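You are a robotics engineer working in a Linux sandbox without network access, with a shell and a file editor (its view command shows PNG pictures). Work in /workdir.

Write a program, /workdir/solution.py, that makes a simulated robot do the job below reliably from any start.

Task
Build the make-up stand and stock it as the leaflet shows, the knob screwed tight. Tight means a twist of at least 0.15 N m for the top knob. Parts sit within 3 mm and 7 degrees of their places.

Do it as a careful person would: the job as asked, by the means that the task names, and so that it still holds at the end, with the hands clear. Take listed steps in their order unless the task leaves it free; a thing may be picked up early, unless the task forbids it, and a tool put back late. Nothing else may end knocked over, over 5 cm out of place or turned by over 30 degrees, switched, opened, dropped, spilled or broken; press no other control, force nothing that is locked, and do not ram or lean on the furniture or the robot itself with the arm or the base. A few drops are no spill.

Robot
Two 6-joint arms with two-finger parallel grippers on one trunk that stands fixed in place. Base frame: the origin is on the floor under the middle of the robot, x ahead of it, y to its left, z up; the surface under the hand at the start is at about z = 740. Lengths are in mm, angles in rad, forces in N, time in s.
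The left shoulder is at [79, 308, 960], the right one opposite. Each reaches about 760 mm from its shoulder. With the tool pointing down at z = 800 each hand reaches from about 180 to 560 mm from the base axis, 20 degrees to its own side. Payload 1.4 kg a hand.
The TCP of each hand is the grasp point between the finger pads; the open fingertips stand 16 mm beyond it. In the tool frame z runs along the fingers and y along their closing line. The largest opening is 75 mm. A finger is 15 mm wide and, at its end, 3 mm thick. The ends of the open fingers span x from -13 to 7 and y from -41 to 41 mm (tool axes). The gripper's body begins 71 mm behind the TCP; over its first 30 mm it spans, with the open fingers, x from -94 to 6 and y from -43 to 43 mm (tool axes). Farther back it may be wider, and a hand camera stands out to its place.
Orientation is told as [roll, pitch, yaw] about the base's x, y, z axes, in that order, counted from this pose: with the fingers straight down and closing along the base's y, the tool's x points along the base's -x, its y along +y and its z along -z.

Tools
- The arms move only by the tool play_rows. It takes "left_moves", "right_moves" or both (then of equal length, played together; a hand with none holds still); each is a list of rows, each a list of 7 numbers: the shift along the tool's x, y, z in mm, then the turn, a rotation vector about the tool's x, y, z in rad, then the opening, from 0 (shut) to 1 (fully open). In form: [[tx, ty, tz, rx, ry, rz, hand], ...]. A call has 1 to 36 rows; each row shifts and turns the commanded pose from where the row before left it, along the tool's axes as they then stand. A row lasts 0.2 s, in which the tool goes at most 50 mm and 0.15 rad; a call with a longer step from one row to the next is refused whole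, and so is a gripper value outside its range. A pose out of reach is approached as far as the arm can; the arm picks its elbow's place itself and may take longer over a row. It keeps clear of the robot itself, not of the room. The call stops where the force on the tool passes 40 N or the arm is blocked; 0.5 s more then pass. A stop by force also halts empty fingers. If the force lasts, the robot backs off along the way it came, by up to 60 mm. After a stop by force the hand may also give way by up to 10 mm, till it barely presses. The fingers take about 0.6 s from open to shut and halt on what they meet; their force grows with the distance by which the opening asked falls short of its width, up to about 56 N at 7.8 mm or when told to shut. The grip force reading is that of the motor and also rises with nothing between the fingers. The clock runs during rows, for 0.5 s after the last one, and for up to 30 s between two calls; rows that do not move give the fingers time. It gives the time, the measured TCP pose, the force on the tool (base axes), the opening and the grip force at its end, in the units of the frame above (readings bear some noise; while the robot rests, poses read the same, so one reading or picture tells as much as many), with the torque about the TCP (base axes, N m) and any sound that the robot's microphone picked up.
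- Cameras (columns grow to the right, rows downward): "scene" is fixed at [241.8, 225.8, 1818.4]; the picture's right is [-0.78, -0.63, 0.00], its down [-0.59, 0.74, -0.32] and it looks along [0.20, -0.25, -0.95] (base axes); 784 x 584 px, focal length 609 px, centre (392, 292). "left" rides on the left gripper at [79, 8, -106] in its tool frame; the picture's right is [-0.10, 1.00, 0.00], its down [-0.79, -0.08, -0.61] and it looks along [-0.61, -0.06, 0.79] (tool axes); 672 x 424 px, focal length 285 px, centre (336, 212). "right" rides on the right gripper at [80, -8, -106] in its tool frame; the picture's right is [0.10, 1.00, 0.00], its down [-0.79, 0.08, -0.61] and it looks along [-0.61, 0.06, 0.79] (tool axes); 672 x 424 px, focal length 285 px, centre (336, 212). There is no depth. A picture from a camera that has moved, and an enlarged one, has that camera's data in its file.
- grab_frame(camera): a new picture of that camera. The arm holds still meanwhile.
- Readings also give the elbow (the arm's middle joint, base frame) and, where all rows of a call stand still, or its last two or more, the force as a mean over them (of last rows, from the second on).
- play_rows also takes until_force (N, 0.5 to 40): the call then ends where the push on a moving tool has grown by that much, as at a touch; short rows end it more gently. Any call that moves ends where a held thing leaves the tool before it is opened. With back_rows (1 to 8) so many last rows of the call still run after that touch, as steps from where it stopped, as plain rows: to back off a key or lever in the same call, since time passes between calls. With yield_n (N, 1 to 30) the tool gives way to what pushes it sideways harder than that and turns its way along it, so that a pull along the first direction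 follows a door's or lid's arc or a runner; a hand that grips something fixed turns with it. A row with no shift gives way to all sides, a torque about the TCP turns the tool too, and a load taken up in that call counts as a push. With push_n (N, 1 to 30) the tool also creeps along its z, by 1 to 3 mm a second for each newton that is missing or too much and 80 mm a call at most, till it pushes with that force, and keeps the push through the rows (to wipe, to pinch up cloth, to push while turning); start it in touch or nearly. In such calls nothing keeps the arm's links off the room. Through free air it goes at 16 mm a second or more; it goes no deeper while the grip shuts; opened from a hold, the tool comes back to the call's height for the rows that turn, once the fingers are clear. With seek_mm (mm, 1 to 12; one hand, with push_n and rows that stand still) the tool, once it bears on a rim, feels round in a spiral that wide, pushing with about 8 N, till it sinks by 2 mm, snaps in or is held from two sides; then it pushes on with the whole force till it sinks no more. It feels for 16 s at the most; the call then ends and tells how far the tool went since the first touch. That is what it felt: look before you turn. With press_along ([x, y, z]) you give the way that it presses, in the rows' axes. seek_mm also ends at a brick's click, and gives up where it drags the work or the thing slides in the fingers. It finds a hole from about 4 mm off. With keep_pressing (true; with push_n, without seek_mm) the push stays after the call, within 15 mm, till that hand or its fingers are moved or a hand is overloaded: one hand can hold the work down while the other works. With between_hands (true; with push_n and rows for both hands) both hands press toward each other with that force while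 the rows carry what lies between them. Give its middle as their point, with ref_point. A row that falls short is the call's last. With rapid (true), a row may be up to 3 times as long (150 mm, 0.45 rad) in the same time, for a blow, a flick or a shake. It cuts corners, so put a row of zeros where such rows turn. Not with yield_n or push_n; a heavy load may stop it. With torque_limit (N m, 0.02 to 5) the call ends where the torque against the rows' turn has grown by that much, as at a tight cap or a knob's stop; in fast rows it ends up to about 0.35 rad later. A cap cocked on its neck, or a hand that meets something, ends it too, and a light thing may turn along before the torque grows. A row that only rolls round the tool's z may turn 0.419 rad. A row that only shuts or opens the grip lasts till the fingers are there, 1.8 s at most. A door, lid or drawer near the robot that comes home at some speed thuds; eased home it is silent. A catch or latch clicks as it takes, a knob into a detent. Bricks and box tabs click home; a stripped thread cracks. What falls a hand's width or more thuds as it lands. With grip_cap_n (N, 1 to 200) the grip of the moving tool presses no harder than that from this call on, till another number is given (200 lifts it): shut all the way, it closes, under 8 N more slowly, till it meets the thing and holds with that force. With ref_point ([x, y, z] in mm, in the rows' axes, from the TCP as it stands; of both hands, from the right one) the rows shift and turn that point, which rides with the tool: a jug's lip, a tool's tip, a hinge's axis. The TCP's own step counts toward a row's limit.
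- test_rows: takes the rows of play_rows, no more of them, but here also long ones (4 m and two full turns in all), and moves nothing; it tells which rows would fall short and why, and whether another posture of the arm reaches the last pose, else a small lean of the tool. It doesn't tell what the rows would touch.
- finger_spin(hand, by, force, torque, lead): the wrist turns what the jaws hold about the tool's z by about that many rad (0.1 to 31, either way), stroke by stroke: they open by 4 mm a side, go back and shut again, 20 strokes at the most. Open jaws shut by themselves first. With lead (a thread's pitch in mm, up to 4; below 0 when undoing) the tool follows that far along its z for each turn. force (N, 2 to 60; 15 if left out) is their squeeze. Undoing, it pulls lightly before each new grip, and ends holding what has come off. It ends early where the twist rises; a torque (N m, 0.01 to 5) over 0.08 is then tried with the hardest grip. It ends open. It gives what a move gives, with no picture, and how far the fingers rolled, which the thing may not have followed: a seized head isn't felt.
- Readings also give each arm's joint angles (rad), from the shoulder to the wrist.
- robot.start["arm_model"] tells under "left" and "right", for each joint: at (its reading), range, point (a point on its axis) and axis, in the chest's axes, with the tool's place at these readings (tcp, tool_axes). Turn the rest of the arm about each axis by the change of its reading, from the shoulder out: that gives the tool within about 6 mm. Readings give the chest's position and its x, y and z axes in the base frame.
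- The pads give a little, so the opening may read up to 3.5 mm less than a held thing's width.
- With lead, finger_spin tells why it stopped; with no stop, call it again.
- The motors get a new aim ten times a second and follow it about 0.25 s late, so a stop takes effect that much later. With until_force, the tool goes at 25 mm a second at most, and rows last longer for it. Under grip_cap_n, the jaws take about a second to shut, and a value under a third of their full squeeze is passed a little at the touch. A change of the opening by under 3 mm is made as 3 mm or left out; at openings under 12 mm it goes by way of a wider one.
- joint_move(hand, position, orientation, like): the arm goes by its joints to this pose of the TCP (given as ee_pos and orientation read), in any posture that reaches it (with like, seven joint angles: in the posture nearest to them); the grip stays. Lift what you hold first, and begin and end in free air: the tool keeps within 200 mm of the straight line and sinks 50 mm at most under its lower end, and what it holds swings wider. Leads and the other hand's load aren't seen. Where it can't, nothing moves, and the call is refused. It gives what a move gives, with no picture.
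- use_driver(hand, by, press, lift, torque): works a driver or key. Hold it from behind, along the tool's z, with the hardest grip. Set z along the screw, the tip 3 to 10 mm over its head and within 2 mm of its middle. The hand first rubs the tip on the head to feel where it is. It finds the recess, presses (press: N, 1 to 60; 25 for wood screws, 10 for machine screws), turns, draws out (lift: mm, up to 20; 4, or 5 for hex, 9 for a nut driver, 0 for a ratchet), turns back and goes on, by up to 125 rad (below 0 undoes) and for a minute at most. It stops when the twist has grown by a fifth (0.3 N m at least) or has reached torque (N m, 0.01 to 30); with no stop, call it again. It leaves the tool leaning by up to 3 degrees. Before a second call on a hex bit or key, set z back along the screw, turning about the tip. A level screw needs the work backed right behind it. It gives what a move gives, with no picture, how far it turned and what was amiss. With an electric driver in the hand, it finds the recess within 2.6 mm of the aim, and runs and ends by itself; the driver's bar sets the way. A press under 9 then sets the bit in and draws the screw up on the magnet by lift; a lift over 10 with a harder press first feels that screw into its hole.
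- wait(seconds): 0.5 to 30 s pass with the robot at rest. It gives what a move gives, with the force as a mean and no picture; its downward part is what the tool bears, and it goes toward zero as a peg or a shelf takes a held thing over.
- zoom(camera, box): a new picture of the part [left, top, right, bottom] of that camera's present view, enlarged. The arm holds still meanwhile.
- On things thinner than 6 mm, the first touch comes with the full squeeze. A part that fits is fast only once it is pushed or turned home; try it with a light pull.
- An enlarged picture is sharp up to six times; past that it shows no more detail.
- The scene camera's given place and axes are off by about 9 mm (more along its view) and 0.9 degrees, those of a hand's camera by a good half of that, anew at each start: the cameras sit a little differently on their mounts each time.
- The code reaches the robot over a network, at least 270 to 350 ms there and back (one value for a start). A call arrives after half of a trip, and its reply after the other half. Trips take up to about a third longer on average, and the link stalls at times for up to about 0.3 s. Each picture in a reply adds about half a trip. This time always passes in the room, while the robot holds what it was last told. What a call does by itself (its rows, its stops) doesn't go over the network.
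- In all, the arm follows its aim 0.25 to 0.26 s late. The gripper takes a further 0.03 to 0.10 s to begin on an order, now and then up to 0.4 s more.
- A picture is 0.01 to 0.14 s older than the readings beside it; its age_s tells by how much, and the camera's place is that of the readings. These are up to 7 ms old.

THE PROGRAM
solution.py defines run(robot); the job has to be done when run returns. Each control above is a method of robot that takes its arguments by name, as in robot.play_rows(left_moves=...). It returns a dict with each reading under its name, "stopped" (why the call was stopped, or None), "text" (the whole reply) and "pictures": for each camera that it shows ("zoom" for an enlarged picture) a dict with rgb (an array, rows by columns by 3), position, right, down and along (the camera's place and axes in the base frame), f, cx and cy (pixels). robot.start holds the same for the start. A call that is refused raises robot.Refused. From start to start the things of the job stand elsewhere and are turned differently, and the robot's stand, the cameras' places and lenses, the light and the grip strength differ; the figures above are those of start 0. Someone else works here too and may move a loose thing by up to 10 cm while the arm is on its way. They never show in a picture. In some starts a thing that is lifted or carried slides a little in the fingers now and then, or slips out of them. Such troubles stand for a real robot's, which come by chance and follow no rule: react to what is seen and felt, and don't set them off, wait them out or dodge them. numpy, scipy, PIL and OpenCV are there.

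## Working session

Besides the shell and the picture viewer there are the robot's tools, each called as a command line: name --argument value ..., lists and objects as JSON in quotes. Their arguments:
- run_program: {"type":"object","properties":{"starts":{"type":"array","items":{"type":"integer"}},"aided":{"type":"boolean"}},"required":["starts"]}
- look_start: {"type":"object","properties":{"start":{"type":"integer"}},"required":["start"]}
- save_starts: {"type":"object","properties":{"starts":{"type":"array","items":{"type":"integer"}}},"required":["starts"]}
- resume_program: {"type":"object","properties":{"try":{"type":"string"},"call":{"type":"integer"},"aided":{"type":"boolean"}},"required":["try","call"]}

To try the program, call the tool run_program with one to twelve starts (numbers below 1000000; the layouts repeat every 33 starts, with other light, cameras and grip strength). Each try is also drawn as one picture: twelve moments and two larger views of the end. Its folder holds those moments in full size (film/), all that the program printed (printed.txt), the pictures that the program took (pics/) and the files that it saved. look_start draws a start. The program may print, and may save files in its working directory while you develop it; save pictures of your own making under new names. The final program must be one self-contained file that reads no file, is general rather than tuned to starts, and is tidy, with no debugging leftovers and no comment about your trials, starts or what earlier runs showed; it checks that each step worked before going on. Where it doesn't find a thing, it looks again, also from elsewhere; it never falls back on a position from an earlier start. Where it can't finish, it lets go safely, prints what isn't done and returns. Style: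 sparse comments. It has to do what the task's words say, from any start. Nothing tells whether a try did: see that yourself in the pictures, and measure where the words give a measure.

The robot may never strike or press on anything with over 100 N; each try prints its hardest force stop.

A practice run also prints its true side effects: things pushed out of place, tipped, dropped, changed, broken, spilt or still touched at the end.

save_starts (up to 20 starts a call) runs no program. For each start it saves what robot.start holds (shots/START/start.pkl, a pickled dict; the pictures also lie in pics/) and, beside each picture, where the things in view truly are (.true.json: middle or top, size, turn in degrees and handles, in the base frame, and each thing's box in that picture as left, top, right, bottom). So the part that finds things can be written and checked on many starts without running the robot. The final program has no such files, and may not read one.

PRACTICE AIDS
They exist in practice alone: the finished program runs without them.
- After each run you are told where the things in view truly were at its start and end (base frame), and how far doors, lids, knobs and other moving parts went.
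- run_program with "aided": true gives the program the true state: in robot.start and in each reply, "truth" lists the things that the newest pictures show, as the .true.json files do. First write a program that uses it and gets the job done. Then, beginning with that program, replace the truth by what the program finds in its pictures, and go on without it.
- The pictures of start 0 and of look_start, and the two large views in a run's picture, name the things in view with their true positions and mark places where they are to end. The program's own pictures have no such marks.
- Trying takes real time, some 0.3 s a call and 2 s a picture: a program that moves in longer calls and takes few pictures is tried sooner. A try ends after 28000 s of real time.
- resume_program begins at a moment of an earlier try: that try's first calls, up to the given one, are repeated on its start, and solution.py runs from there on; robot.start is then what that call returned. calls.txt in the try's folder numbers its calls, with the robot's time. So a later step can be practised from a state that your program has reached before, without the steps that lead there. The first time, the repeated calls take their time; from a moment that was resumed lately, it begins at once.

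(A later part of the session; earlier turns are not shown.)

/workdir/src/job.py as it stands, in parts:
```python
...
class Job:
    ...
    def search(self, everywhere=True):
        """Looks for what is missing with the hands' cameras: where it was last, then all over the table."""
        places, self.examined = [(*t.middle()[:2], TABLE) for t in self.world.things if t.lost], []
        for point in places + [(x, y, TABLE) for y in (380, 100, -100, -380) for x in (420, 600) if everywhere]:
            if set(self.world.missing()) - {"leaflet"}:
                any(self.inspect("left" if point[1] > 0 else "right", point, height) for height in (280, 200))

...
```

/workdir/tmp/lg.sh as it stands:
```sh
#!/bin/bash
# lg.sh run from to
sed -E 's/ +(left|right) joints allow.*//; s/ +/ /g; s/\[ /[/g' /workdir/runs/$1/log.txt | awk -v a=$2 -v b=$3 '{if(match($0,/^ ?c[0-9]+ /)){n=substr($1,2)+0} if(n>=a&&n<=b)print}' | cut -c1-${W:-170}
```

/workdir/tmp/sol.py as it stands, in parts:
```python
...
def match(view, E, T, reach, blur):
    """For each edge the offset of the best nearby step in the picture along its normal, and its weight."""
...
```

```bash
cd /workdir; cat tmp/sm.py; python tmp/sm.py 032_start16 032_start15 032_start18 032_start47; grep -hE "TROUBLE|BUG" runs/032_*/log.txt
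```

```text
import sys,re
for run in sys.argv[1:]:
    L=open(f'/workdir/runs/{run}/log.txt').read().split('\n');cur=None;print('==',run)
    def flush():
        if cur: print(cur['h'],f"looks {cur['n']} blind {cur['b']} nostand {cur['s']} gr {cur['g']} Fz {cur['F']:.0f}",*cur['x'])
    ks=[]
    for l in L:
        m=re.match(r'## c(\d+) t(\d+) (.*)',l)
        if m:
            w=m[3]
            if w.startswith('MOVE'):
                flush();p=re.match(r'MOVE (.*) \[(.*?)\] (\w)\w+ lean (\d+) score (\S+)',w);cur=dict(h=f"c{m[1]} t{m[2]} {p[1][:5]} {p[3]}{p[4]}:{p[5]}",n=0,b=0,s=0,g=0,F=0,x=[])
            elif not cur: print(l[:150])
            elif w.startswith('look'): cur['n']+=1;cur['b']+=w.split()[1]=='False';cur['s']+=w.split()[2]=='False'
            elif w.startswith('at grasp'): cur['g']+=1
            elif w.startswith('put'): cur['x'].append(re.sub(r'\s+',' ',w))
            elif w.startswith('knob h'): cur['x'].append(w.split()[2][:-1]+('' if float(w.split()[-1])<.17 else '/'+w.split()[-3]+'/'+w.split()[-1]))
            elif w.startswith('feel'): cur['x'].append('f')
            elif w.startswith('seen True') or w.startswith('gap'): pass
            else: cur['x'].append(w[:100])
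        elif cur and l.startswith('  c'):
            f=re.search(r'F \[(.*?)\]',l);cur['F']=max(cur['F'],float(f[1].split()[2]))
            t=re.search(r'gap \S+ \S+ (.*)',l)[1].strip()
            if t: cur['x'].append('<'+l.split()[0]+' '+t[:130]+'>')
        elif l.startswith(('REFUSED','Traceback','arm.')): print(l[:200])
    flush()
== 032_start16
c21 t49 large l15:36 looks 15 blind 0 nostand 13 gr 2 Fz 11 jam put [-3.8 -1.4 0.4] [-0.1 -0.1 -1.6] confirm [-4.2 -1.5  0.5] confirm [-1.9 -0.8  0.8]
c72 t124 panel l28:34 looks 4 blind 0 nostand 0 gr 1 Fz 11 put [-0.7 -0.2 0.4] [-0.2 0.6 -0.3]
c94 t160 panel l0:34 looks 3 blind 1 nostand 0 gr 1 Fz 6 put [-1.5 -0.2 0.4] [ 0.5 0.8 -0.1]
c114 t193 panel l15:35 looks 6 blind 5 nostand 0 gr 2 Fz 11 blocked f put [0.3 0. 0.1] [ 0.6 -0.4 -0.2]
c141 t240 panel l15:36 looks 7 blind 6 nostand 0 gr 1 Fz 4 put [ 0.1 -0.1 0.4] [ 0. -0.1 -0.3]
c169 t286 jar r49:29 looks 3 blind 0 nostand 0 gr 3 Fz 4 put [-0.9 -0.1 0.2] [0.2 0. 0.1]
c191 t328 jar l0:30 looks 3 blind 3 nostand 0 gr 1 Fz 8 put [ 0.2 -1.1 -0.6] [ 0.1 -0.4 0.3]
c211 t366 jar l0:31 looks 3 blind 3 nostand 1 gr 1 Fz 3 put [-0.3 -1.1 0.3] [-0.6 -0.7 -0.5]
c230 t399 jar l42:33 looks 3 blind 0 nostand 0 gr 2 Fz 8 put [-1.9 0.6 0.1] [-0.1 0.1 -0.4]
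c250 t433 small l25:34 looks 6 blind 0 nostand 5 gr 3 Fz 7 put [0. 0.2 0.1] [-0.2 -0. 0. ]
c279 t479 knob r34:34 looks 3 blind 0 nostand 0 gr 1 Fz 11 put [-0.2 -0.4 8. ] [ -0.1 0.3 -46.4] 7.8 7.5 6.9 6.4 5.8 5.3 4.7 4.1 3.4 2.8 2.1 1.5 -0.1/-5.6/0.47 0.2 0.2/-9.1/0.71 <c416 left hand out of reach, approached as far as the arm can: row 1 (row 1: the arm can't take that pose from this posture; short by 0> 0.5
c419 t833 varni l34:36 looks 4 blind 0 nostand 0 gr 2 Fz 3 put [ 0.6 -0.1 -0.3] [-0.3 0.7 -0.3]
c442 t870 varni r25:37 looks 3 blind 0 nostand 0 gr 1 Fz 3 put [ 0.8 0.3 -0.1] [-0. -0.3 -0.1]
c463 t905 varni l15:37 looks 4 blind 0 nostand 0 gr 1 Fz 6 put [ 0. -0.9 -0.7] [-0.2 -0.7 0.5]
c485 t940 varni l15:37 looks 3 blind 0 nostand 0 gr 1 Fz 5 put [-0.2 0.8 -0.5] [ 0.6 -0.2 0.2]
c504 t969 lipst r42:34 looks 6 blind 0 nostand 0 gr 1 Fz 5 put [ 1.1 -1.7 0. ] [-0.7 -0.4 -0.1]
c531 t1014 lipst r34:35 looks 3 blind 0 nostand 0 gr 1 Fz 5 put [-0.1 2.3 -0.6] [ 0.8 -0.3 0. ]
c552 t1047 lipst r25:36 looks 4 blind 0 nostand 0 gr 1 Fz 4 put [-1. 0.3 0.1] [ 0.4 0.4 -0.1]
c576 t1084 lipst l15:37 looks 4 blind 0 nostand 0 gr 1 Fz 2 put [0.6 0.2 0.1] [ 0.1 -0.4 0.2]
== 032_start15
c21 t52 large l25:35 looks 11 blind 0 nostand 6 gr 1 Fz 4 put [-0.3 0.4 -0.3] [0.1 0.2 0. ]
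c59 t111 panel l40:31 looks 3 blind 0 nostand 0 gr 2 Fz 6 put [-1.5 1. 0.7] [ 0.4 -0. -0.7]
c81 t150 panel l28:34 looks 4 blind 3 nostand 1 gr 2 Fz 8 put [-0.7 -1.2 -1.3] [-0.2 0.4 -0.3]
c106 t195 panel l15:35 looks 12 blind 11 nostand 0 gr 2 Fz 10 blocked f f f f blocked f f put [ 0.4 -1.9 0.1] [-1.1 -0.7 0.5]
c153 t284 panel l33:36 looks 10 blind 0 nostand 1 gr 2 Fz 11 blocked f f f f blocked f f f f put [-0.3 -1. -0. ] [ 0.3 -0.3 0.1]
c199 t364 panel l28:34 looks 4 blind 0 nostand 0 gr 1 Fz 4 put [-2. 0.3 -0. ] [ 0.3 0.2 -0.5]
c221 t405 jar l0:29 looks 5 blind 5 nostand 0 gr 1 Fz 4 put [ 0.4 -0.7 0.4] [-0.3 -1. 0.3]
c245 t446 jar l42:30 looks 3 blind 0 nostand 0 gr 2 Fz 5 put [-1.1 -0.5 0.7] [ 0.1 -0.1 -0.3]
c265 t482 jar l42:33 looks 3 blind 0 nostand 0 gr 1 Fz 12 put [-2. 0.3 0.3] [-0. 0.2 -0.1]
c284 t516 base l42:31 looks 0 blind 0 nostand 0 gr 1 Fz 7
c298 t545 base r42:31 looks 0 blind 0 nostand 0 gr 1 Fz 9
c313 t577 jar r0:26 looks 3 blind 2 nostand 0 gr 1 Fz 5 put [ 1. 0.9 -0.1] [-0.5 -0.7 -0. ]
c332 t614 small r48:15 looks 0 blind 0 nostand 0 gr 2 Fz 3 TROUBLE the grip is amiss
c349 t644 small r48:31 looks 14 blind 0 nostand 2 gr 3 Fz 11 blocked put [-0.1 0.2 0.6] [0.3 0.1 0.3]
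c397 t727 knob r34:35 looks 5 blind 0 nostand 0 gr 1 Fz 9 put [ 0.4 -0.2 8.5] [ -0.2 0.4 -47. ] 8.2 7.7 7.2 6.6 6.0 5.4 4.9 4.2 3.5 2.9 2.2 1.5 0.6/-25.4/0.47 0.5/-34.4/0.69 0.5
c532 t1083 varni l15:37 looks 5 blind 0 nostand 0 gr 2 Fz 3 put [ 0.9 0. -0.3] [-0.3 0. 0.3]
c557 t1123 varni l25:37 looks 3 blind 0 nostand 0 gr 2 Fz 4 put [-0.5 0. -0.4] [-0.5 0.7 -0.2]
c577 t1156 varni r25:37 looks 3 blind 0 nostand 0 gr 1 Fz 6 put [ 0.6 -0.5 -0.6] [-0.2 -0.7 0. ]
c597 t1192 varni l15:37 looks 3 blind 0 nostand 0 gr 1 Fz 4 put [ 0.8 0.3 -0.2] [ 0.2 -0.5 -0.3]
c617 t1227 lipst l42:34 looks 4 blind 0 nostand 0 gr 3 Fz 4 put [ 1.1 -1.7 -0.8] [-0.8 -0.4 0.1]
c641 t1267 lipst r25:36 looks 5 blind 0 nostand 0 gr 2 Fz 4 put [-0.1 1.3 -0. ] [ 0.4 0.1 -0.3]
c667 t1312 lipst r25:36 looks 6 blind 0 nostand 0 gr 1 Fz 5 put [ 0.1 -0.1 -0.1] [ 0.2 -0.5 0.1]
c695 t1355 lipst l15:37 looks 3 blind 0 nostand 0 gr 2 Fz 3 put [ 0.6 -1. -1. ] [-0. -0.4 0.4]
== 032_start18
c21 t50 large l25:35 looks 15 blind 0 nostand 5 gr 2 Fz 4 put [-0.5 0.4 -0.3] [ 0. 0. -0.7]
c69 t117 panel l28:31 looks 11 blind 8 nostand 0 gr 3 Fz 8 blocked f f f f blocked f f put [ 1.2 0.1 -0.1] [-0.4 -0.1 -0.3]
c117 t199 panel l28:33 looks 8 blind 0 nostand 0 gr 1 Fz 12 blocked f f f put [-0.7 -0.6 0.5] [-0.3 0.4 -0. ]
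c153 t262 panel l28:35 looks 4 blind 0 nostand 0 gr 1 Fz 6 put [-1.6 0.3 0.2] [-0.3 1. -0.1]
c176 t302 panel l33:37 looks 7 blind 0 nostand 0 gr 1 Fz 6 put [-0. -0.3 0.8] [ 0.1 -0.3 0. ]
c205 t343 panel l28:30 looks 20 blind 15 nostand 0 gr 1 Fz 8 blocked f f f f blocked f f f f blocked f f f f blocked f f f f put [ 1. -0.9 0.6] [ 0.3 -0.1 -0.1]
c286 t496 jar l42:33 looks 3 blind 0 nostand 0 gr 2 Fz 5 put [-1.7 0.1 0.3] [-0.1 0.1 -0.4]
c308 t532 jar r49:33 looks 6 blind 5 nostand 5 gr 1 Fz 6 blocked put [-0.3 0.6 0.5] [ 0.1 0.5 -0.5]
c335 t576 base l42:29 looks 0 blind 0 nostand 0 gr 1 Fz 6
c350 t613 jar l42:32 looks 4 blind 0 nostand 0 gr 2 Fz 6 put [-1.7 0.3 -0. ] [-0.2 0.3 -0.6]
c372 t647 base l32:27 looks 0 blind 0 nostand 0 gr 1 Fz 3
c387 t679 jar l42:31 looks 4 blind 0 nostand 0 gr 1 Fz 4 put [-1.1 -0.5 0.2] [-0.2 -0.1 -0.1]
c408 t712 small r42:31 looks 13 blind 0 nostand 13 gr 1 Fz 5 blocked put [0. 1. 0.7] [-0.1 -0.1 0.3]
c456 t794 knob r49:33 looks 5 blind 0 nostand 0 gr 2 Fz 7 blocked put [-1.1 0.1 7.3] [ 0.5 0.3 -45.9] 7.6 7.2 6.7 6.3 5.9 5.5 5.2 4.8 4.4 3.9 3.5 3.0 2.5 2.1 1.7 1.3 0.8 0.2/147.5/0.5 -0.0/129.1/0.6 0.2
c613 t1182 varni l25:36 looks 4 blind 0 nostand 0 gr 1 Fz 3 put [ 0.4 0.7 -0.4] [0.2 0.1 0.4]
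c635 t1216 varni l15:37 looks 4 blind 0 nostand 0 gr 1 Fz 7 put [ 0.8 0.1 -1. ] [ 0.2 -0.9 0.3]
c657 t1250 varni l25:37 looks 3 blind 0 nostand 0 gr 1 Fz 2 put [-0.1 -0.2 -0.8] [-0.6 -0. 0.1]
c676 t1278 varni l54:23 looks 2 blind 0 nostand 2 gr 2 Fz 7 put [ 6.3 -8.1 0. ] [-0. 0. -0.]
c695 t1319 varni l34:36 looks 5 blind 0 nostand 0 gr 2 Fz 3 put [ 0.8 -0.4 -0.1] [ 0.3 0. -0.5]
c719 t1353 lipst r42:34 looks 7 blind 0 nostand 0 gr 3 Fz 3 put [-1.7 -0.5 -0.2] [ 0.2 0.3 -0.3]
c753 t1409 lipst r42:35 looks 5 blind 0 nostand 0 gr 2 Fz 4 put [-0.9 1. -0.6] [-0.6 0.3 0.3]
c780 t1450 lipst l34:35 looks 5 blind 0 nostand 0 gr 1 Fz 5 put [ 2. -1. -0.5] [-0.3 -0.5 -0.1]
c806 t1496 lipst l34:35 looks 3 blind 0 nostand 0 gr 3 Fz 5 put [ 1. -2.3 -0.5] [-1.2 -0.3 0.5]
== 032_start47
c21 t65 large l15:36 looks 13 blind 0 nostand 7 gr 1 Fz 3 put [-0.5 0.1 0.4] [ 0. -0.1 -1.1]
c65 t132 panel l28:33 looks 3 blind 2 nostand 0 gr 2 Fz 12 put [-0.2 -1.5 -1. ] [-0.4 -0. 0.1]
c86 t173 panel l28:34 looks 4 blind 2 nostand 0 gr 1 Fz 6 put [-0.8 -1.6 0.2] [ 0.1 0.3 -0.3]
c108 t213 panel l15:34 looks 7 blind 0 nostand 0 gr 1 Fz 11 put [ 0.2 -0.2 4.4] [-0.1 0.5 -0.3] confirm [ 0.4 -0.1  4.4] confirm [0.3 0.  0.9]
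c138 t263 panel l15:36 looks 4 blind 0 nostand 0 gr 1 Fz 3 put [-1.8 0.3 0. ] [-0.1 0.7 -0.5]
c160 t298 jar r42:33 looks 4 blind 0 nostand 0 gr 1 Fz 6 put [-1.2 1.2 0.4] [-0.1 0.2 0. ]
c182 t336 jar l42:33 looks 4 blind 0 nostand 0 gr 1 Fz 7 put [-2.7 -0.1 0. ] [-0.1 -0.1 -0.3]
c206 t378 base r42:30 looks 0 blind 0 nostand 0 gr 2 Fz 6
c223 t423 jar l0:29 looks 3 blind 2 nostand 0 gr 2 Fz 6 put [0.6 0.8 0.3] [ 0.3 -0.3 -0.1]
c244 t462 base l42:30 looks 0 blind 0 nostand 0 gr 2 Fz 5
c260 t501 jar r49:33 looks 4 blind 0 nostand 0 gr 2 Fz 5 put [-2. -1. 0.3] [-0.2 0.1 0.5]
c283 t543 small r35:33 looks 10 blind 0 nostand 9 gr 1 Fz 4 put [ 1. -0.3 1.7] [-0.2 -0.1 -0.4]
c319 t596 knob r34:35 looks 5 blind 0 nostand 0 gr 1 Fz 6 put [0.7 0.4 8. ] [ -0. -0.2 -46. ] 7.8 7.5 7.1 6.7 6.3 5.8 5.3 4.8 4.4 3.9 3.4 2.9 2.6 2.0 1.6 1.1 0.6/177.6/0.48 0.5/162.1/0.61 <c454 left hand out of reach, approached as far as the arm can: row 1 (row 1: the arm can't take that pose from this posture; short by 0> 0.7
c457 t961 varni l49:33 looks 5 blind 1 nostand 0 gr 2 Fz 5 put [ 1.4 -0.3 -0.2] [0.3 0.2 0.2]
c482 t999 varni r25:36 looks 3 blind 0 nostand 0 gr 1 Fz 3 put [ 0.5 -0.3 -0.4] [ 0.1 -0.3 -0.3]
c503 t1036 varni r25:37 looks 3 blind 0 nostand 0 gr 2 Fz 3 put [ 0.5 0.3 -0.2] [ 0.5 -0.1 -0.3]
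c524 t1071 varni l15:37 looks 4 blind 0 nostand 0 gr 1 Fz 3 put [ 0.2 -0.7 -0.1] [ 0. -0.2 0.3]
c547 t1111 lipst l34:35 looks 3 blind 0 nostand 0 gr 1 Fz 3 put [ 1.2 -1.2 0.1] [-1.3 -0.9 -0. ]
c566 t1143 lipst l34:36 looks 3 blind 0 nostand 0 gr 3 Fz 4 put [-0.8 -1.1 -0.3] [-0.5 0.1 -0.2]
c587 t1178 lipst r25:36 looks 6 blind 0 nostand 0 gr 1 Fz 10 blocked put [ 0.1 -0.3 -0.7] [-0.2 -0.1 -0.1]
c614 t1223 lipst r25:36 looks 3 blind 0 nostand 0 gr 1 Fz 4 put [-0.9 -1. -1.1] [-0. -0.6 0.4]
## c340 t634 TROUBLE the grip is amiss
```

View /workdir/runs/032_start18/film.png

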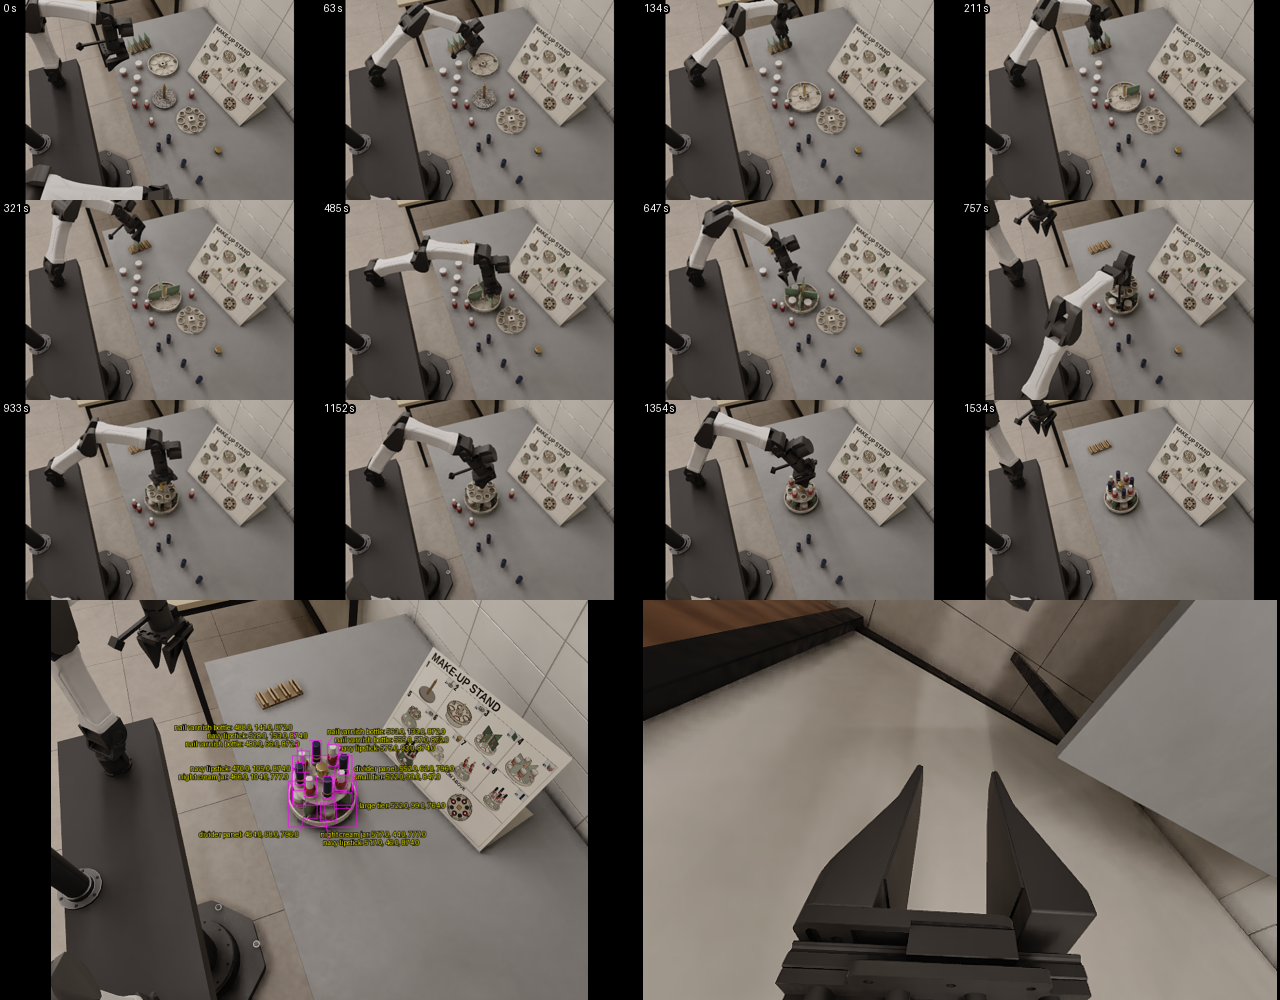

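```bash
cd /workdir; W=170 tmp/lg.sh 032_start18 205 262 | head -130
```

```text
 c206 t348 play l n16 [512.9 482.2 860.7] F [-0.1 -0.2 2.5] tz -0.05 gap 19.0 0.0 
 p83 left f285 rac:0.96/200/s2/d1.5 pan:0.89/64/s0/d0.2
## c207 t348 seen True [0.3 0.1 -0.1]
 c208 t351 play l n5 [513. 494. 839.] F [-5.1 -2.9 1.6] tz 0.02 gap 19.0 0.1 
 p84 left f440 pan:0.95/64/s2/d1.4
 c210 t353 play l n5 [509.9 509.6 813. ] F [-3.1 -1. 1.9] tz 0.04 gap 19.0 0.1 
## c210 t353 at grasp [-0.8 -0.8 1.5] [-0.3 0. -0.2]
 c211 t354 play l n1 [509.2 509.6 812.1] F [3.1 0.8 3.6] tz 0.02 gap 4.1 52.3 
## c211 t354 gap 4.1 of 5
 c212 t356 play l n6 [508. 511.9 831.7] F [1.1 -0.4 -3.2] tz 0.02 gap 4.1 51.6 
 p85 left f374 pan*:1.00/36/s1/d1.2
 c214 t367 play l n35 [530.7 28.2 872.1] F [-12.1 4.8 -2.2] tz 0.08 gap 4.1 52.4 
 p86 left f285 lar:0.99/118/s1/d1.6 sma:0.98/500/s2/d0.6 bas:0.93/60/s4/d0.8 kno:0.98/52/s0/d0.5 pan*:0.83/35/s0/d0.5 pan:0.84/19/s1/d0.4 pan:1.00/28/s1/d0.5 var:0.95/19/
## c215 t367 look True True [10.2 -10.2 46.2] [0.4 0.3 0.9]
 c216 t369 play l n3 [545. 38.2 856.8] F [-8. 3. -0.4] tz 0.09 gap 4.1 51.6 
 c217 t371 play l n6 [542.3 41.5 849. ] F [11.6 -5.5 -0.5] tz 0.08 gap 4.1 52.3 
 p87 left f412 lar:0.86/90/s13/d3.2 bas:0.96/56/s1/d0.3
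## c218 t371 look False True [-0.9 -0.6 22.3] [0. -0.1 -0.2]
 c219 t374 play l n7 [542.1 41.1 838. ] F [9.8 -3.3 5.9] tz 0.04 gap 4.1 51.9 
 p88 left f415 lar:0.82/73/s1/d1.0 bas:0.98/50/s4/d0.7
## c220 t374 look False True [-0.1 0.1 11.9] [0.4 -0.6 -0.2]
## c220 t374 blocked
 c221 t377 play l n10 [545.4 37.3 842.1] F [5. -1.8 4.5] tz 0.03 gap 4.1 52.2 
## c221 t377 feel [3.5 -0.1] [4.2 4. 16.2]
 c222 t380 play l n11 [539.3 40.5 842.8] F [10.1 -4.2 3.5] tz 0.0 gap 4.1 52.0 
## c222 t380 feel [1. -2.7] [0.9 -2.9 17.1]
 c223 t382 play l n9 [542.6 42.7 843.9] F [3.7 -1.7 0.6] tz 0.05 gap 4.1 52.2 
## c223 t382 feel [-1.5 -0.9] [-1.2 0.4 18.2]
 c224 t385 play l n9 [540.3 45.8 842.3] F [9.9 -4.3 3.4] tz 0.03 gap 4.1 51.3 
## c224 t385 feel [-4. -1.2] [-4.2 -2.4 16.7]
 p89 left f420 lar:0.73/83/s4/d1.1 bas:0.98/52/s2/d0.4
## c225 t385 look False True [-4. -3.2 16.3] [0. -0.8 -0.7]
 c226 t388 play l n8 [543.9 40.9 853.1] F [10.8 -4.6 -0.4] tz -0.05 gap 4.1 52.4 
 c227 t390 play l n6 [542.8 40.3 846.4] F [-1.3 0.9 -3.5] tz -0.08 gap 4.1 52.0 
 p90 left f412 lar:0.80/87/s9/d2.6 bas:0.98/55/s2/d0.5
## c228 t390 look False True [-2.4 -0.3 19.7] [-0.3 0.2 -0.1]
 c229 t393 play l n7 [542.9 37.9 848.1] F [12.5 -5.9 -0.7] tz -0.07 gap 4.1 51.8 
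 p91 left f412 lar:0.91/78/s6/d1.8 bas:0.95/58/s1/d0.3
## c230 t393 look False True [0.2 0.4 21.5] [0.2 -0.1 -0.1]
 c231 t396 play l n7 [542.2 38.9 837.2] F [8.8 -3.3 6.6] tz -0.01 gap 4.1 51.7 
 p92 left f413 lar:0.83/72/s2/d1.1 bas:0.96/50/s1/d0.4
## c232 t396 look False True [0.4 0. 11.2] [0.4 -0.2 0.2]
## c232 t396 blocked
 c233 t399 play l n10 [545.6 34.1 841.2] F [3.9 -0.9 5.7] tz 0.0 gap 4.1 51.9 
## c233 t399 feel [3.5 -0. ] [6.2 4.2 14.7]
 c234 t402 play l n11 [541.7 37.2 837.9] F [8.1 -3. -0.2] tz -0.01 gap 4.1 52.0 
## c234 t402 feel [1. -2.9] [2.8 -0.5 11.7]
 c235 t405 play l n8 [543.5 33.6 840.4] F [8.2 -2.9 8.3] tz -0.05 gap 4.1 52.4 
## c235 t405 feel [4.5 -3. ] [6.9 2.1 14. ]
 c236 t407 play l n10 [539.9 30.6 841.5] F [8.9 -3.3 6. ] tz -0.05 gap 4.1 52.1 
## c236 t407 feel [8. -4.7] [9.5 -2.3 15.3]
 p93 left f412 lar:0.84/68/s1/d1.1 bas:0.96/52/s0/d0.2
## c237 t407 look False True [8.4 -1.9 15.3] [0.5 -0.6 0.3]
 c238 t410 play l n8 [542.2 37.2 848.7] F [9.8 -5.5 -0.5] tz 0.06 gap 4.1 51.6 
 c239 t412 play l n6 [545.4 37.8 852.6] F [-8.3 2.9 0.8] tz 0.02 gap 4.1 51.8 
 c240 t415 play l n7 [545.9 38.3 849.3] F [12.2 -5.6 -0.6] tz -0.02 gap 4.1 51.8 
 p94 left f412 lar:0.81/72/s8/d2.7 bas:0.93/60/s0/d0.1 pan*:0.79/19/s0/d0.2
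## c241 t415 look True True [2.1 2.7 22.2] [0.8 -0.2 -0.6]
 c242 t417 play l n7 [546.8 38.4 851.9] F [12. -4.3 -0.5] tz -0.07 gap 4.1 51.6 
 c243 t419 play l n6 [545.7 39.1 847.7] F [9.7 -4.4 -1.2] tz -0.05 gap 4.1 51.9 
 c244 t422 play l n6 [545.5 40.5 847.6] F [12. -4.9 -1.7] tz -0.04 gap 4.1 52.1 
 c245 t424 play l n6 [544.8 39.8 847.5] F [12.5 -5.2 -1.3] tz -0.1 gap 4.1 52.5 
 p95 left f412 lar:0.81/72/s4/d1.1 bas:0.93/56/s0/d0.2 pan*:0.75/16/s0/d0.2
## c246 t424 look True True [-1.4 1.3 20.4] [0.1 0.4 -0.1]
 c247 t426 play l n7 [546.7 39.5 850.4] F [11. -5.4 -1.1] tz -0.04 gap 4.1 51.3 
 c248 t428 play l n6 [544.2 40. 850.7] F [11.5 -4.2 -0.6] tz -0.05 gap 4.1 52.2 
 p96 left f413 lar:0.78/83/s2/d0.9 bas:0.95/60/s1/d0.3
## c249 t428 look False True [-1.5 0.6 23.5] [0.1 0.3 0.1]
 c250 t431 play l n8 [543.8 40. 837.1] F [8.8 -2.7 5.2] tz -0.02 gap 4.1 52.0 
 p97 left f420 lar:0.74/80/s2/d1.0 bas:0.98/47/s1/d0.3
## c251 t431 look False True [-0.8 0.5 11.1] [0.2 0.2 0.1]
## c251 t431 blocked
 c252 t434 play l n10 [546.4 35.5 840.9] F [7.1 -2.3 8. ] tz -0.04 gap 4.1 52.3 
## c252 t434 feel [3.5 -0.4] [4.6 4. 14.4]
 c253 t438 play l n11 [542. 37.8 837.2] F [12.3 -4.8 -0.2] tz 0.0 gap 4.1 52.2 
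## c253 t438 feel [1. -3.1] [1.8 -1.2 11. ]
 c254 t440 play l n8 [543.2 32.5 840.7] F [7.9 -2.3 8.3] tz -0.05 gap 4.1 51.6 
## c254 t440 feel [4.5 -2.6] [7.7 0.8 14.2]
 c255 t443 play l n11 [540.3 35.8 841.7] F [9.5 -3.4 6.1] tz 0.04 gap 4.1 51.9 
## c255 t443 feel [2. -3.3] [4.4 -3.1 15.5]
 p98 left f412 lar:0.88/65/s2/d1.2 bas:0.96/53/s1/d0.3
## c256 t443 look False True [4.9 -3.1 15.7] [0.3 -0.6 0.1]
 c257 t446 play l n8 [544.4 37.6 853.1] F [7.4 -3.7 0.4] tz 0.03 gap 4.1 52.1 
 c258 t448 play l n7 [547.7 37.3 854.4] F [12.1 -5.9 -0.5] tz 0.03 gap 4.1 51.9 
 c259 t451 play l n7 [543.9 40. 847.4] F [11.2 -5.1 -0.9] tz 0.03 gap 4.1 52.2 
 p99 left f412 lar:0.82/65/s9/d2.0 bas:0.92/63/s1/d0.3 pan*:0.89/19/s0/d0.3
## c260 t451 look True True [1.4 3.3 24.2] [0.6 -0.3 -0.2]
 c261 t453 play l n7 [545. 40.4 849.8] F [11.8 -4.6 -0.5] tz 0.02 gap 4.1 52.1 
 p100 left f412 lar:0.83/83/s3/d1.4 bas:0.95/60/s0/d0.0
## c262 t453 look False True [-0.4 0.3 22.5] [0. 0.1 -0.2]
```

```bash
cd /workdir && cat tmp/mont.py; ls runs/032_start18/pics | sed -n 1,6p; python - <<'EOF'
import cv2,numpy as np,glob
fs=sorted(glob.glob('/workdir/runs/032_start18/pics/*.png'))
print(len(fs))
ims=[cv2.imread(f'/workdir/runs/032_start18/ov/{n:03d}.jpg') for n in (87,88,92,97)]
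print([i.shape for i in ims])
cv2.imwrite('/workdir/tmp/m.png',np.vstack([np.hstack(ims[:2]),np.hstack(ims[2:])]))
EOF
```

```text
import sys,cv2,numpy as np
def montage(files,out,cols=2,scale=1.0):
    ims=[cv2.imread(f) if isinstance(f,str) else f for f in files]
    ims=[cv2.resize(i,None,fx=scale,fy=scale,interpolation=cv2.INTER_AREA) if scale!=1 else i for i in ims]
    h=max(i.shape[0] for i in ims);w=max(i.shape[1] for i in ims)
    rows=(len(ims)+cols-1)//cols
    M=np.zeros((rows*h,cols*w,3),np.uint8)
    for k,i in enumerate(ims):
        M[k//cols*h:k//cols*h+i.shape[0],k%cols*w:k%cols*w+i.shape[1]]=i
    cv2.imwrite(out,M)
if __name__=='__main__':
    montage(sys.argv[4:],sys.argv[1],int(sys.argv[2]),float(sys.argv[3]))
000_left.json
000_left.png
000_right.json
000_right.png
000_scene.json
000_scene.png
286
[(424, 672, 3), (424, 672, 3), (424, 672, 3), (424, 672, 3)]
```

View /workdir/tmp/m.png

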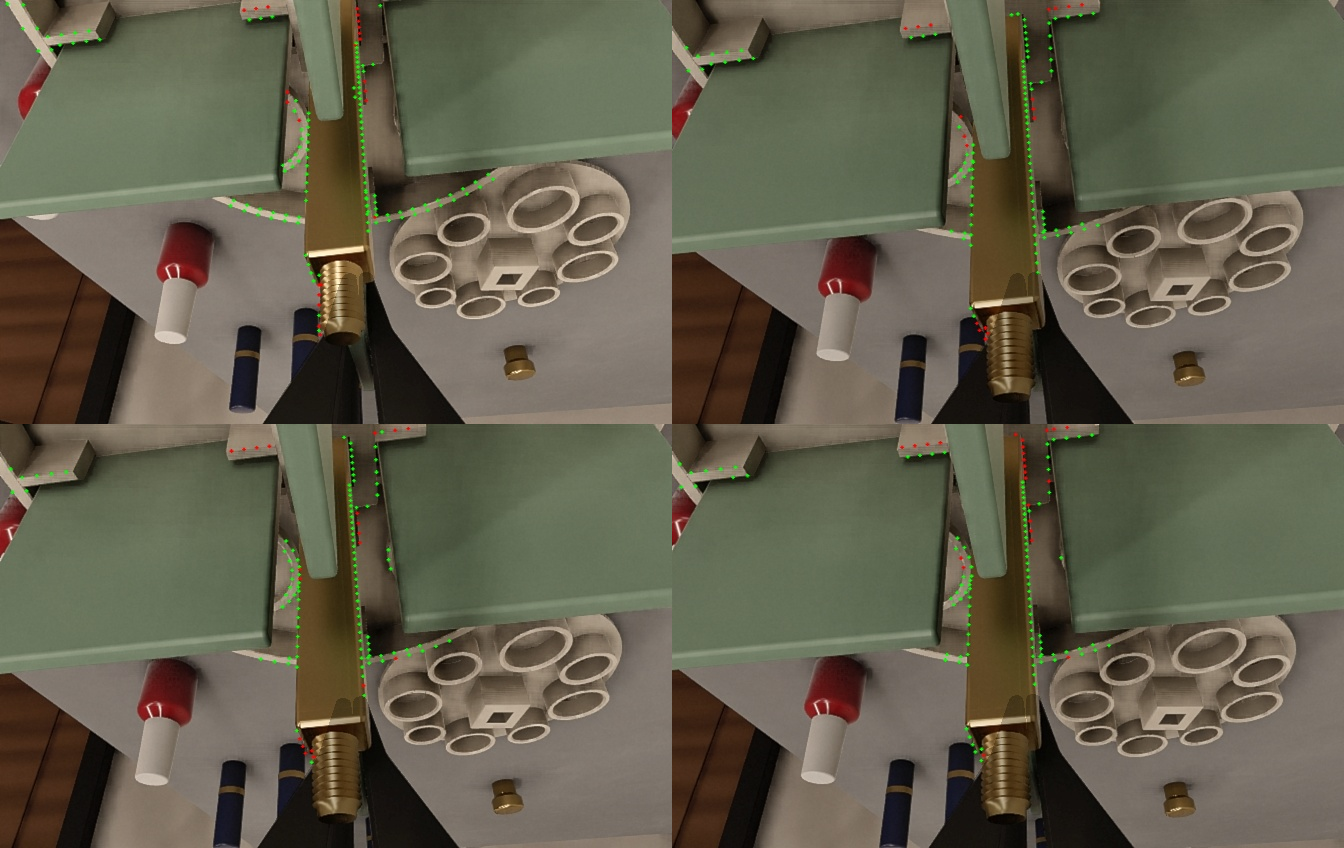

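```bash
cd /workdir && cat tmp/lc.sh; cat > tmp/pl.py <<'EOF'
import sys,re
run,a,b=sys.argv[1],int(sys.argv[2]),int(sys.argv[3]);F='';print('==',run)
for l in open(f'/workdir/runs/{run}/log.txt'):
    m=re.match(r'(?:##|\s) c(\d+) t\d+ (.*)',l)
    if not m or not a<=int(m[1])<=b: continue
    if l.startswith('  c'):
        f=re.search(r'F \[(.*?)\]',l);F=f[1].split()[2]
    elif not m[2].startswith(('at grasp','gap','seen')): print(m[1],re.sub(r'\s+',' ',m[2]).replace('True','T').replace('False','F'),'Fz',F)
EOF
python tmp/pl.py 032_start15 106 198; python tmp/pl.py 032_start18 69 152;  python tmp/pl.py 032_start16 114 140; python tmp/pl.py 032_start18 262 285
```

```text
#!/bin/bash
# compact log: lc.sh run from to
W=400 /workdir/tmp/lg.sh $1 $2 $3 | grep -v "^ p\|CHECK" | sed -E 's/ tz [-0-9.]+ gap [0-9.]+ [-0-9.]+//; s/ play [lr]//; s/ t[0-9]+ / /; s/## c[0-9]+/##/; s/True/T/g; s/False/F/g; s/ n[0-9]+ \[[^]]*\]//' | awk '{printf "%s%s", $0, (/^##/?"\n":"|")}' | cut -c1-${W:-200}
== 032_start15
106 MOVE panel [494.4 449.9] left lean 15 score 35 to [487. 52. 757.9] Fz 
117 look T T [ 7.8 -12.5 46.9] [0.3 0.4 0.7] Fz -2.1
121 look F T [ 0.8 -1.1 18.5] [ 0.1 -0.4 -0.2] Fz -1.
123 look F T [ 1.5 -0.2 23.5] [ 0.2 -0.5 -0.3] Fz 0.5
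127 look F T [ 2.5 1.3 24.5] [ 0.2 -0.4 -0.2] Fz 1.
129 look F T [ 1.7 1.4 23.7] [ 0.3 -0.2 -0.2] Fz 2.3
131 look F T [-0.6 -2.3 18. ] [-0.4 0.2 -0.2] Fz -1.9
133 look F T [ 0.6 -2.3 13.3] [-0.1 -0.3 -0.2] Fz 9.7
133 blocked Fz 9.7
134 feel [3.5 1.8] [ 2.9 2.7 14.8] Fz 3.2
135 feel [1. 0.2] [ 0.5 -1.8 10.6] Fz -1.8
136 feel [4.5 1.1] [ 5.8 3.5 12.7] Fz 8.3
137 feel [ 8. -1.7] [ 7.5 0.6 14.5] Fz 7.7
138 look F T [ 7.8 1.4 14.5] [ 0.6 -0.3 -0.9] Fz 7.7
141 look F T [-0.6 -0.7 21. ] [-0. 0.1 -0.3] Fz -1.4
143 look F T [ 0.4 0.4 10.6] [ 0.2 0. -0.2] Fz 3.1
143 blocked Fz 3.1
144 feel [ 3.5 -0.3] [-0.1 -0.3 9.1] Fz 2.1
145 feel [7. 0.4] [ 3.6 -0.7 7.2] Fz 2.
146 look F T [ 2.5 -0. 7.1] [-0.1 0.2 -0.4] Fz 2.
148 look F T [ 0.4 -1.1 1.6] [-0.1 0.2 -0. ] Fz -0.6
152 put [ 0.4 -1.9 0.1] [-1.1 -0.7 0.5] Fz -3.2
153 MOVE panel [608.3 452.8] left lean 33 score 36 to [532.2 450.8 748. ] Fz -3.2
164 look T T [-0.7 6.1 25.8] [1. 0.6 0.4] Fz -1.4
167 look T T [-0.2 0.9 20. ] [-0.3 0. 0. ] Fz 2.8
169 look T T [ 0.2 -5.8 12. ] [-1.6 -0.1 0.1] Fz 11.3
169 blocked Fz 11.3
170 feel [-0.1 4.6] [ 0.8 -4.4 12.5] Fz 10.9
171 feel [-0.5 9.2] [-0.1 1.7 12.4] Fz 9.1
172 feel [-0.5 6.8] [-1.3 1.2 12.4] Fz 10.1
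173 feel [0.2 5.8] [-0.4 0.9 12.2] Fz 9.5
174 look T T [-1. 2.1 11.9] [-0.9 0. -0.2] Fz 9.5
178 look T F [-0.4 2.5 17.4] [ 0.1 -0.1 0. ] Fz 1.5
181 look T T [ 0.5 0.8 18.6] [ 0. -0.2 0.1] Fz 3.
183 look T T [ 1.4 -3.1 12.2] [-0.8 -0.4 0.2] Fz 7.9
183 blocked Fz 7.9
184 feel [-0.7 2.5] [ 2. -2.9 12.8] Fz 9.3
185 feel [-1.7 5.9] [-0.1 0.8 12.7] Fz 8.2
186 feel [-1.7 4.3] [-0.2 0.8 12.7] Fz 7.1
187 feel [-1.6 3.6] [-0.2 0.4 12.9] Fz 7.5
188 look T T [-0.2 -2.2 13.5] [-0.8 -0.4 0.1] Fz 7.5
192 look T T [-0.2 1. 18.3] [0.3 0. 0.2] Fz 1.8
194 look T T [-0.2 -0.1 8.5] [ 0. -0.1 0.1] Fz 1.6
198 put [-0.3 -1. -0. ] [ 0.3 -0.3 0.1] Fz -1.9
== 032_start18
69 MOVE panel [534.7 518.8] left lean 28 score 31 to [584.5 105.3 757.9] Fz 
82 look T T [ 0.5 25.6 39.1] [0.4 0.2 6.5] Fz -1.8
86 look T T [-1.9 2.8 20.1] [ 0.2 0.5 -0.1] Fz 0.8
88 look F T [-1.7 1.1 19.5] [ 0.2 0.2 -0.3] Fz -0.1
92 look F T [ 0.3 -2. 23.2] [-0. -0.2 -0.3] Fz -2.4
94 look F T [ 0.2 -0.3 21.1] [-0. -0.1 -0.1] Fz 0.2
96 look F T [-0.7 0.1 12.1] [-0.2 -0.1 0. ] Fz 7.
96 blocked Fz 7.
97 feel [ 3.5 -0.1] [10.5 -1.9 15.5] Fz 2.6
98 feel [1. 1.9] [ 6.6 0.1 16.1] Fz 5.6
99 feel [-1.5 1.3] [ 0.4 0.9 13.3] Fz 0.
100 feel [2. 0.6] [ 7.5 -0.8 15.8] Fz 5.5
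101 look F T [ 8.2 -2. 16.4] [-0.7 -1.5 -0.1] Fz 5.5
104 look F T [-0.7 1. 21.8] [-0.2 0.1 0.1] Fz 0.4
106 look T T [-3.2 1.2 11.7] [ 0.1 1. -0.8] Fz 8.4
106 blocked Fz 8.4
107 feel [ 3.5 -1. ] [ 2. 0.2 10.4] Fz 1.7
108 feel [ 7. -0.6] [2.5 2.1 6.2] Fz 0.1
109 look F T [0.4 0.8 5.4] [ 0. 1.2 -0.1] Fz 0.1
111 look F T [0. 0.8 2.6] [-0.2 0.6 -0.1] Fz 0.2
116 put [ 1.2 0.1 -0.1] [-0.4 -0.1 -0.3] Fz 0.2
117 MOVE panel [497.4 511.7] left lean 28 score 33 to [536.5 154.6 758. ] Fz 0.2
127 look T T [11.2 18.4 64.2] [ 0.4 -0.8 0.7] Fz 0.5
130 look T T [ 1.5 -0.9 22.5] [ 0.2 -0.5 0.1] Fz 2.3
132 look T T [ 0.6 1.9 17.2] [ 0.6 -0.4 0. ] Fz 1.5
137 look T T [-2.8 -1.4 22.9] [-0.3 0.3 -0.3] Fz 2.5
139 look T T [-0.7 -1.3 22.7] [ 0.2 0.1 -0.1] Fz 1.7
141 look T T [-1.1 0.3 11.7] [0.5 1. 0.2] Fz 11.9
141 blocked Fz 11.9
142 feel [ 3.5 -0.3] [-2.6 0.3 11.8] Fz 8.8
143 feel [7. 0.] [-1.1 -0.4 11. ] Fz 10.1
144 feel [10.5 -0.2] [ 3.5 -0.3 7.6] Fz 2.
145 look T T [2.7 0. 7.3] [-0. 0.9 -0.2] Fz 2.
147 look T T [ 2.5 -0.2 3.7] [-0.3 -0.3 -0.5] Fz 2.
152 put [-0.7 -0.6 0.5] [-0.3 0.4 -0. ] Fz -3.4
== 032_start16
114 MOVE panel [449.8 491.5] left lean 15 score 35 to [435.2 61.5 758. ] Fz 
125 look T T [ -2.4 -1.7 123.2] [0.3 0.5 0.7] Fz -2.8
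128 look F T [ 1.4 -0.2 20. ] [0.1 0.1 0. ] Fz 2.
130 look F T [-0.2 -0.3 20. ] [ 0.1 0.1 -0. ] Fz 2.
132 look F T [-0.3 -0.4 11.3] [0.2 0.2 0. ] Fz 11.2
132 blocked Fz 11.2
133 feel [3.5 0.3] [3.2 0.5 7.3] Fz 2.3
134 look F T [1. 0.4 7. ] [-0.2 0.1 -0.1] Fz 2.3
136 look F T [ 0.3 -0.4 3.3] [-0.2 0.1 0.1] Fz -0.2
140 put [0.3 0. 0.1] [ 0.6 -0.4 -0.2] Fz -2.6
== 032_start18
262 look F T [-0.4 0.3 22.5] [ 0. 0.1 -0.2] Fz 
264 look F T [-0.3 0.6 11.2] [ 0.1 0.1 -0.2] Fz 4.7
264 blocked Fz 4.7
265 feel [ 3.5 -0.5] [ 3.7 4.2 15.5] Fz 6.1
266 feel [ 1. -3.3] [-1.6 -3.3 16.5] Fz 5.9
267 feel [-1.5 -1.2] [-3. -0.2 17. ] Fz 2.9
268 feel [-4. -1.] [-4.4 1.9 16.2] Fz 1.5
269 look F T [-4.3 1.1 15.9] [ 0.4 0.2 -0.5] Fz 1.5
273 look T T [-1.4 4.4 24. ] [0.7 0.6 0.4] Fz -1.4
279 look F T [ 0.9 0.3 24.5] [ 0. -0. 0.] Fz -1.5
281 look F T [1. 0.2 4. ] [-0.5 -0.6 0.1] Fz 0.8
285 put [ 1. -0.9 0.6] [ 0.3 -0.1 -0.1] Fz -1.3
```

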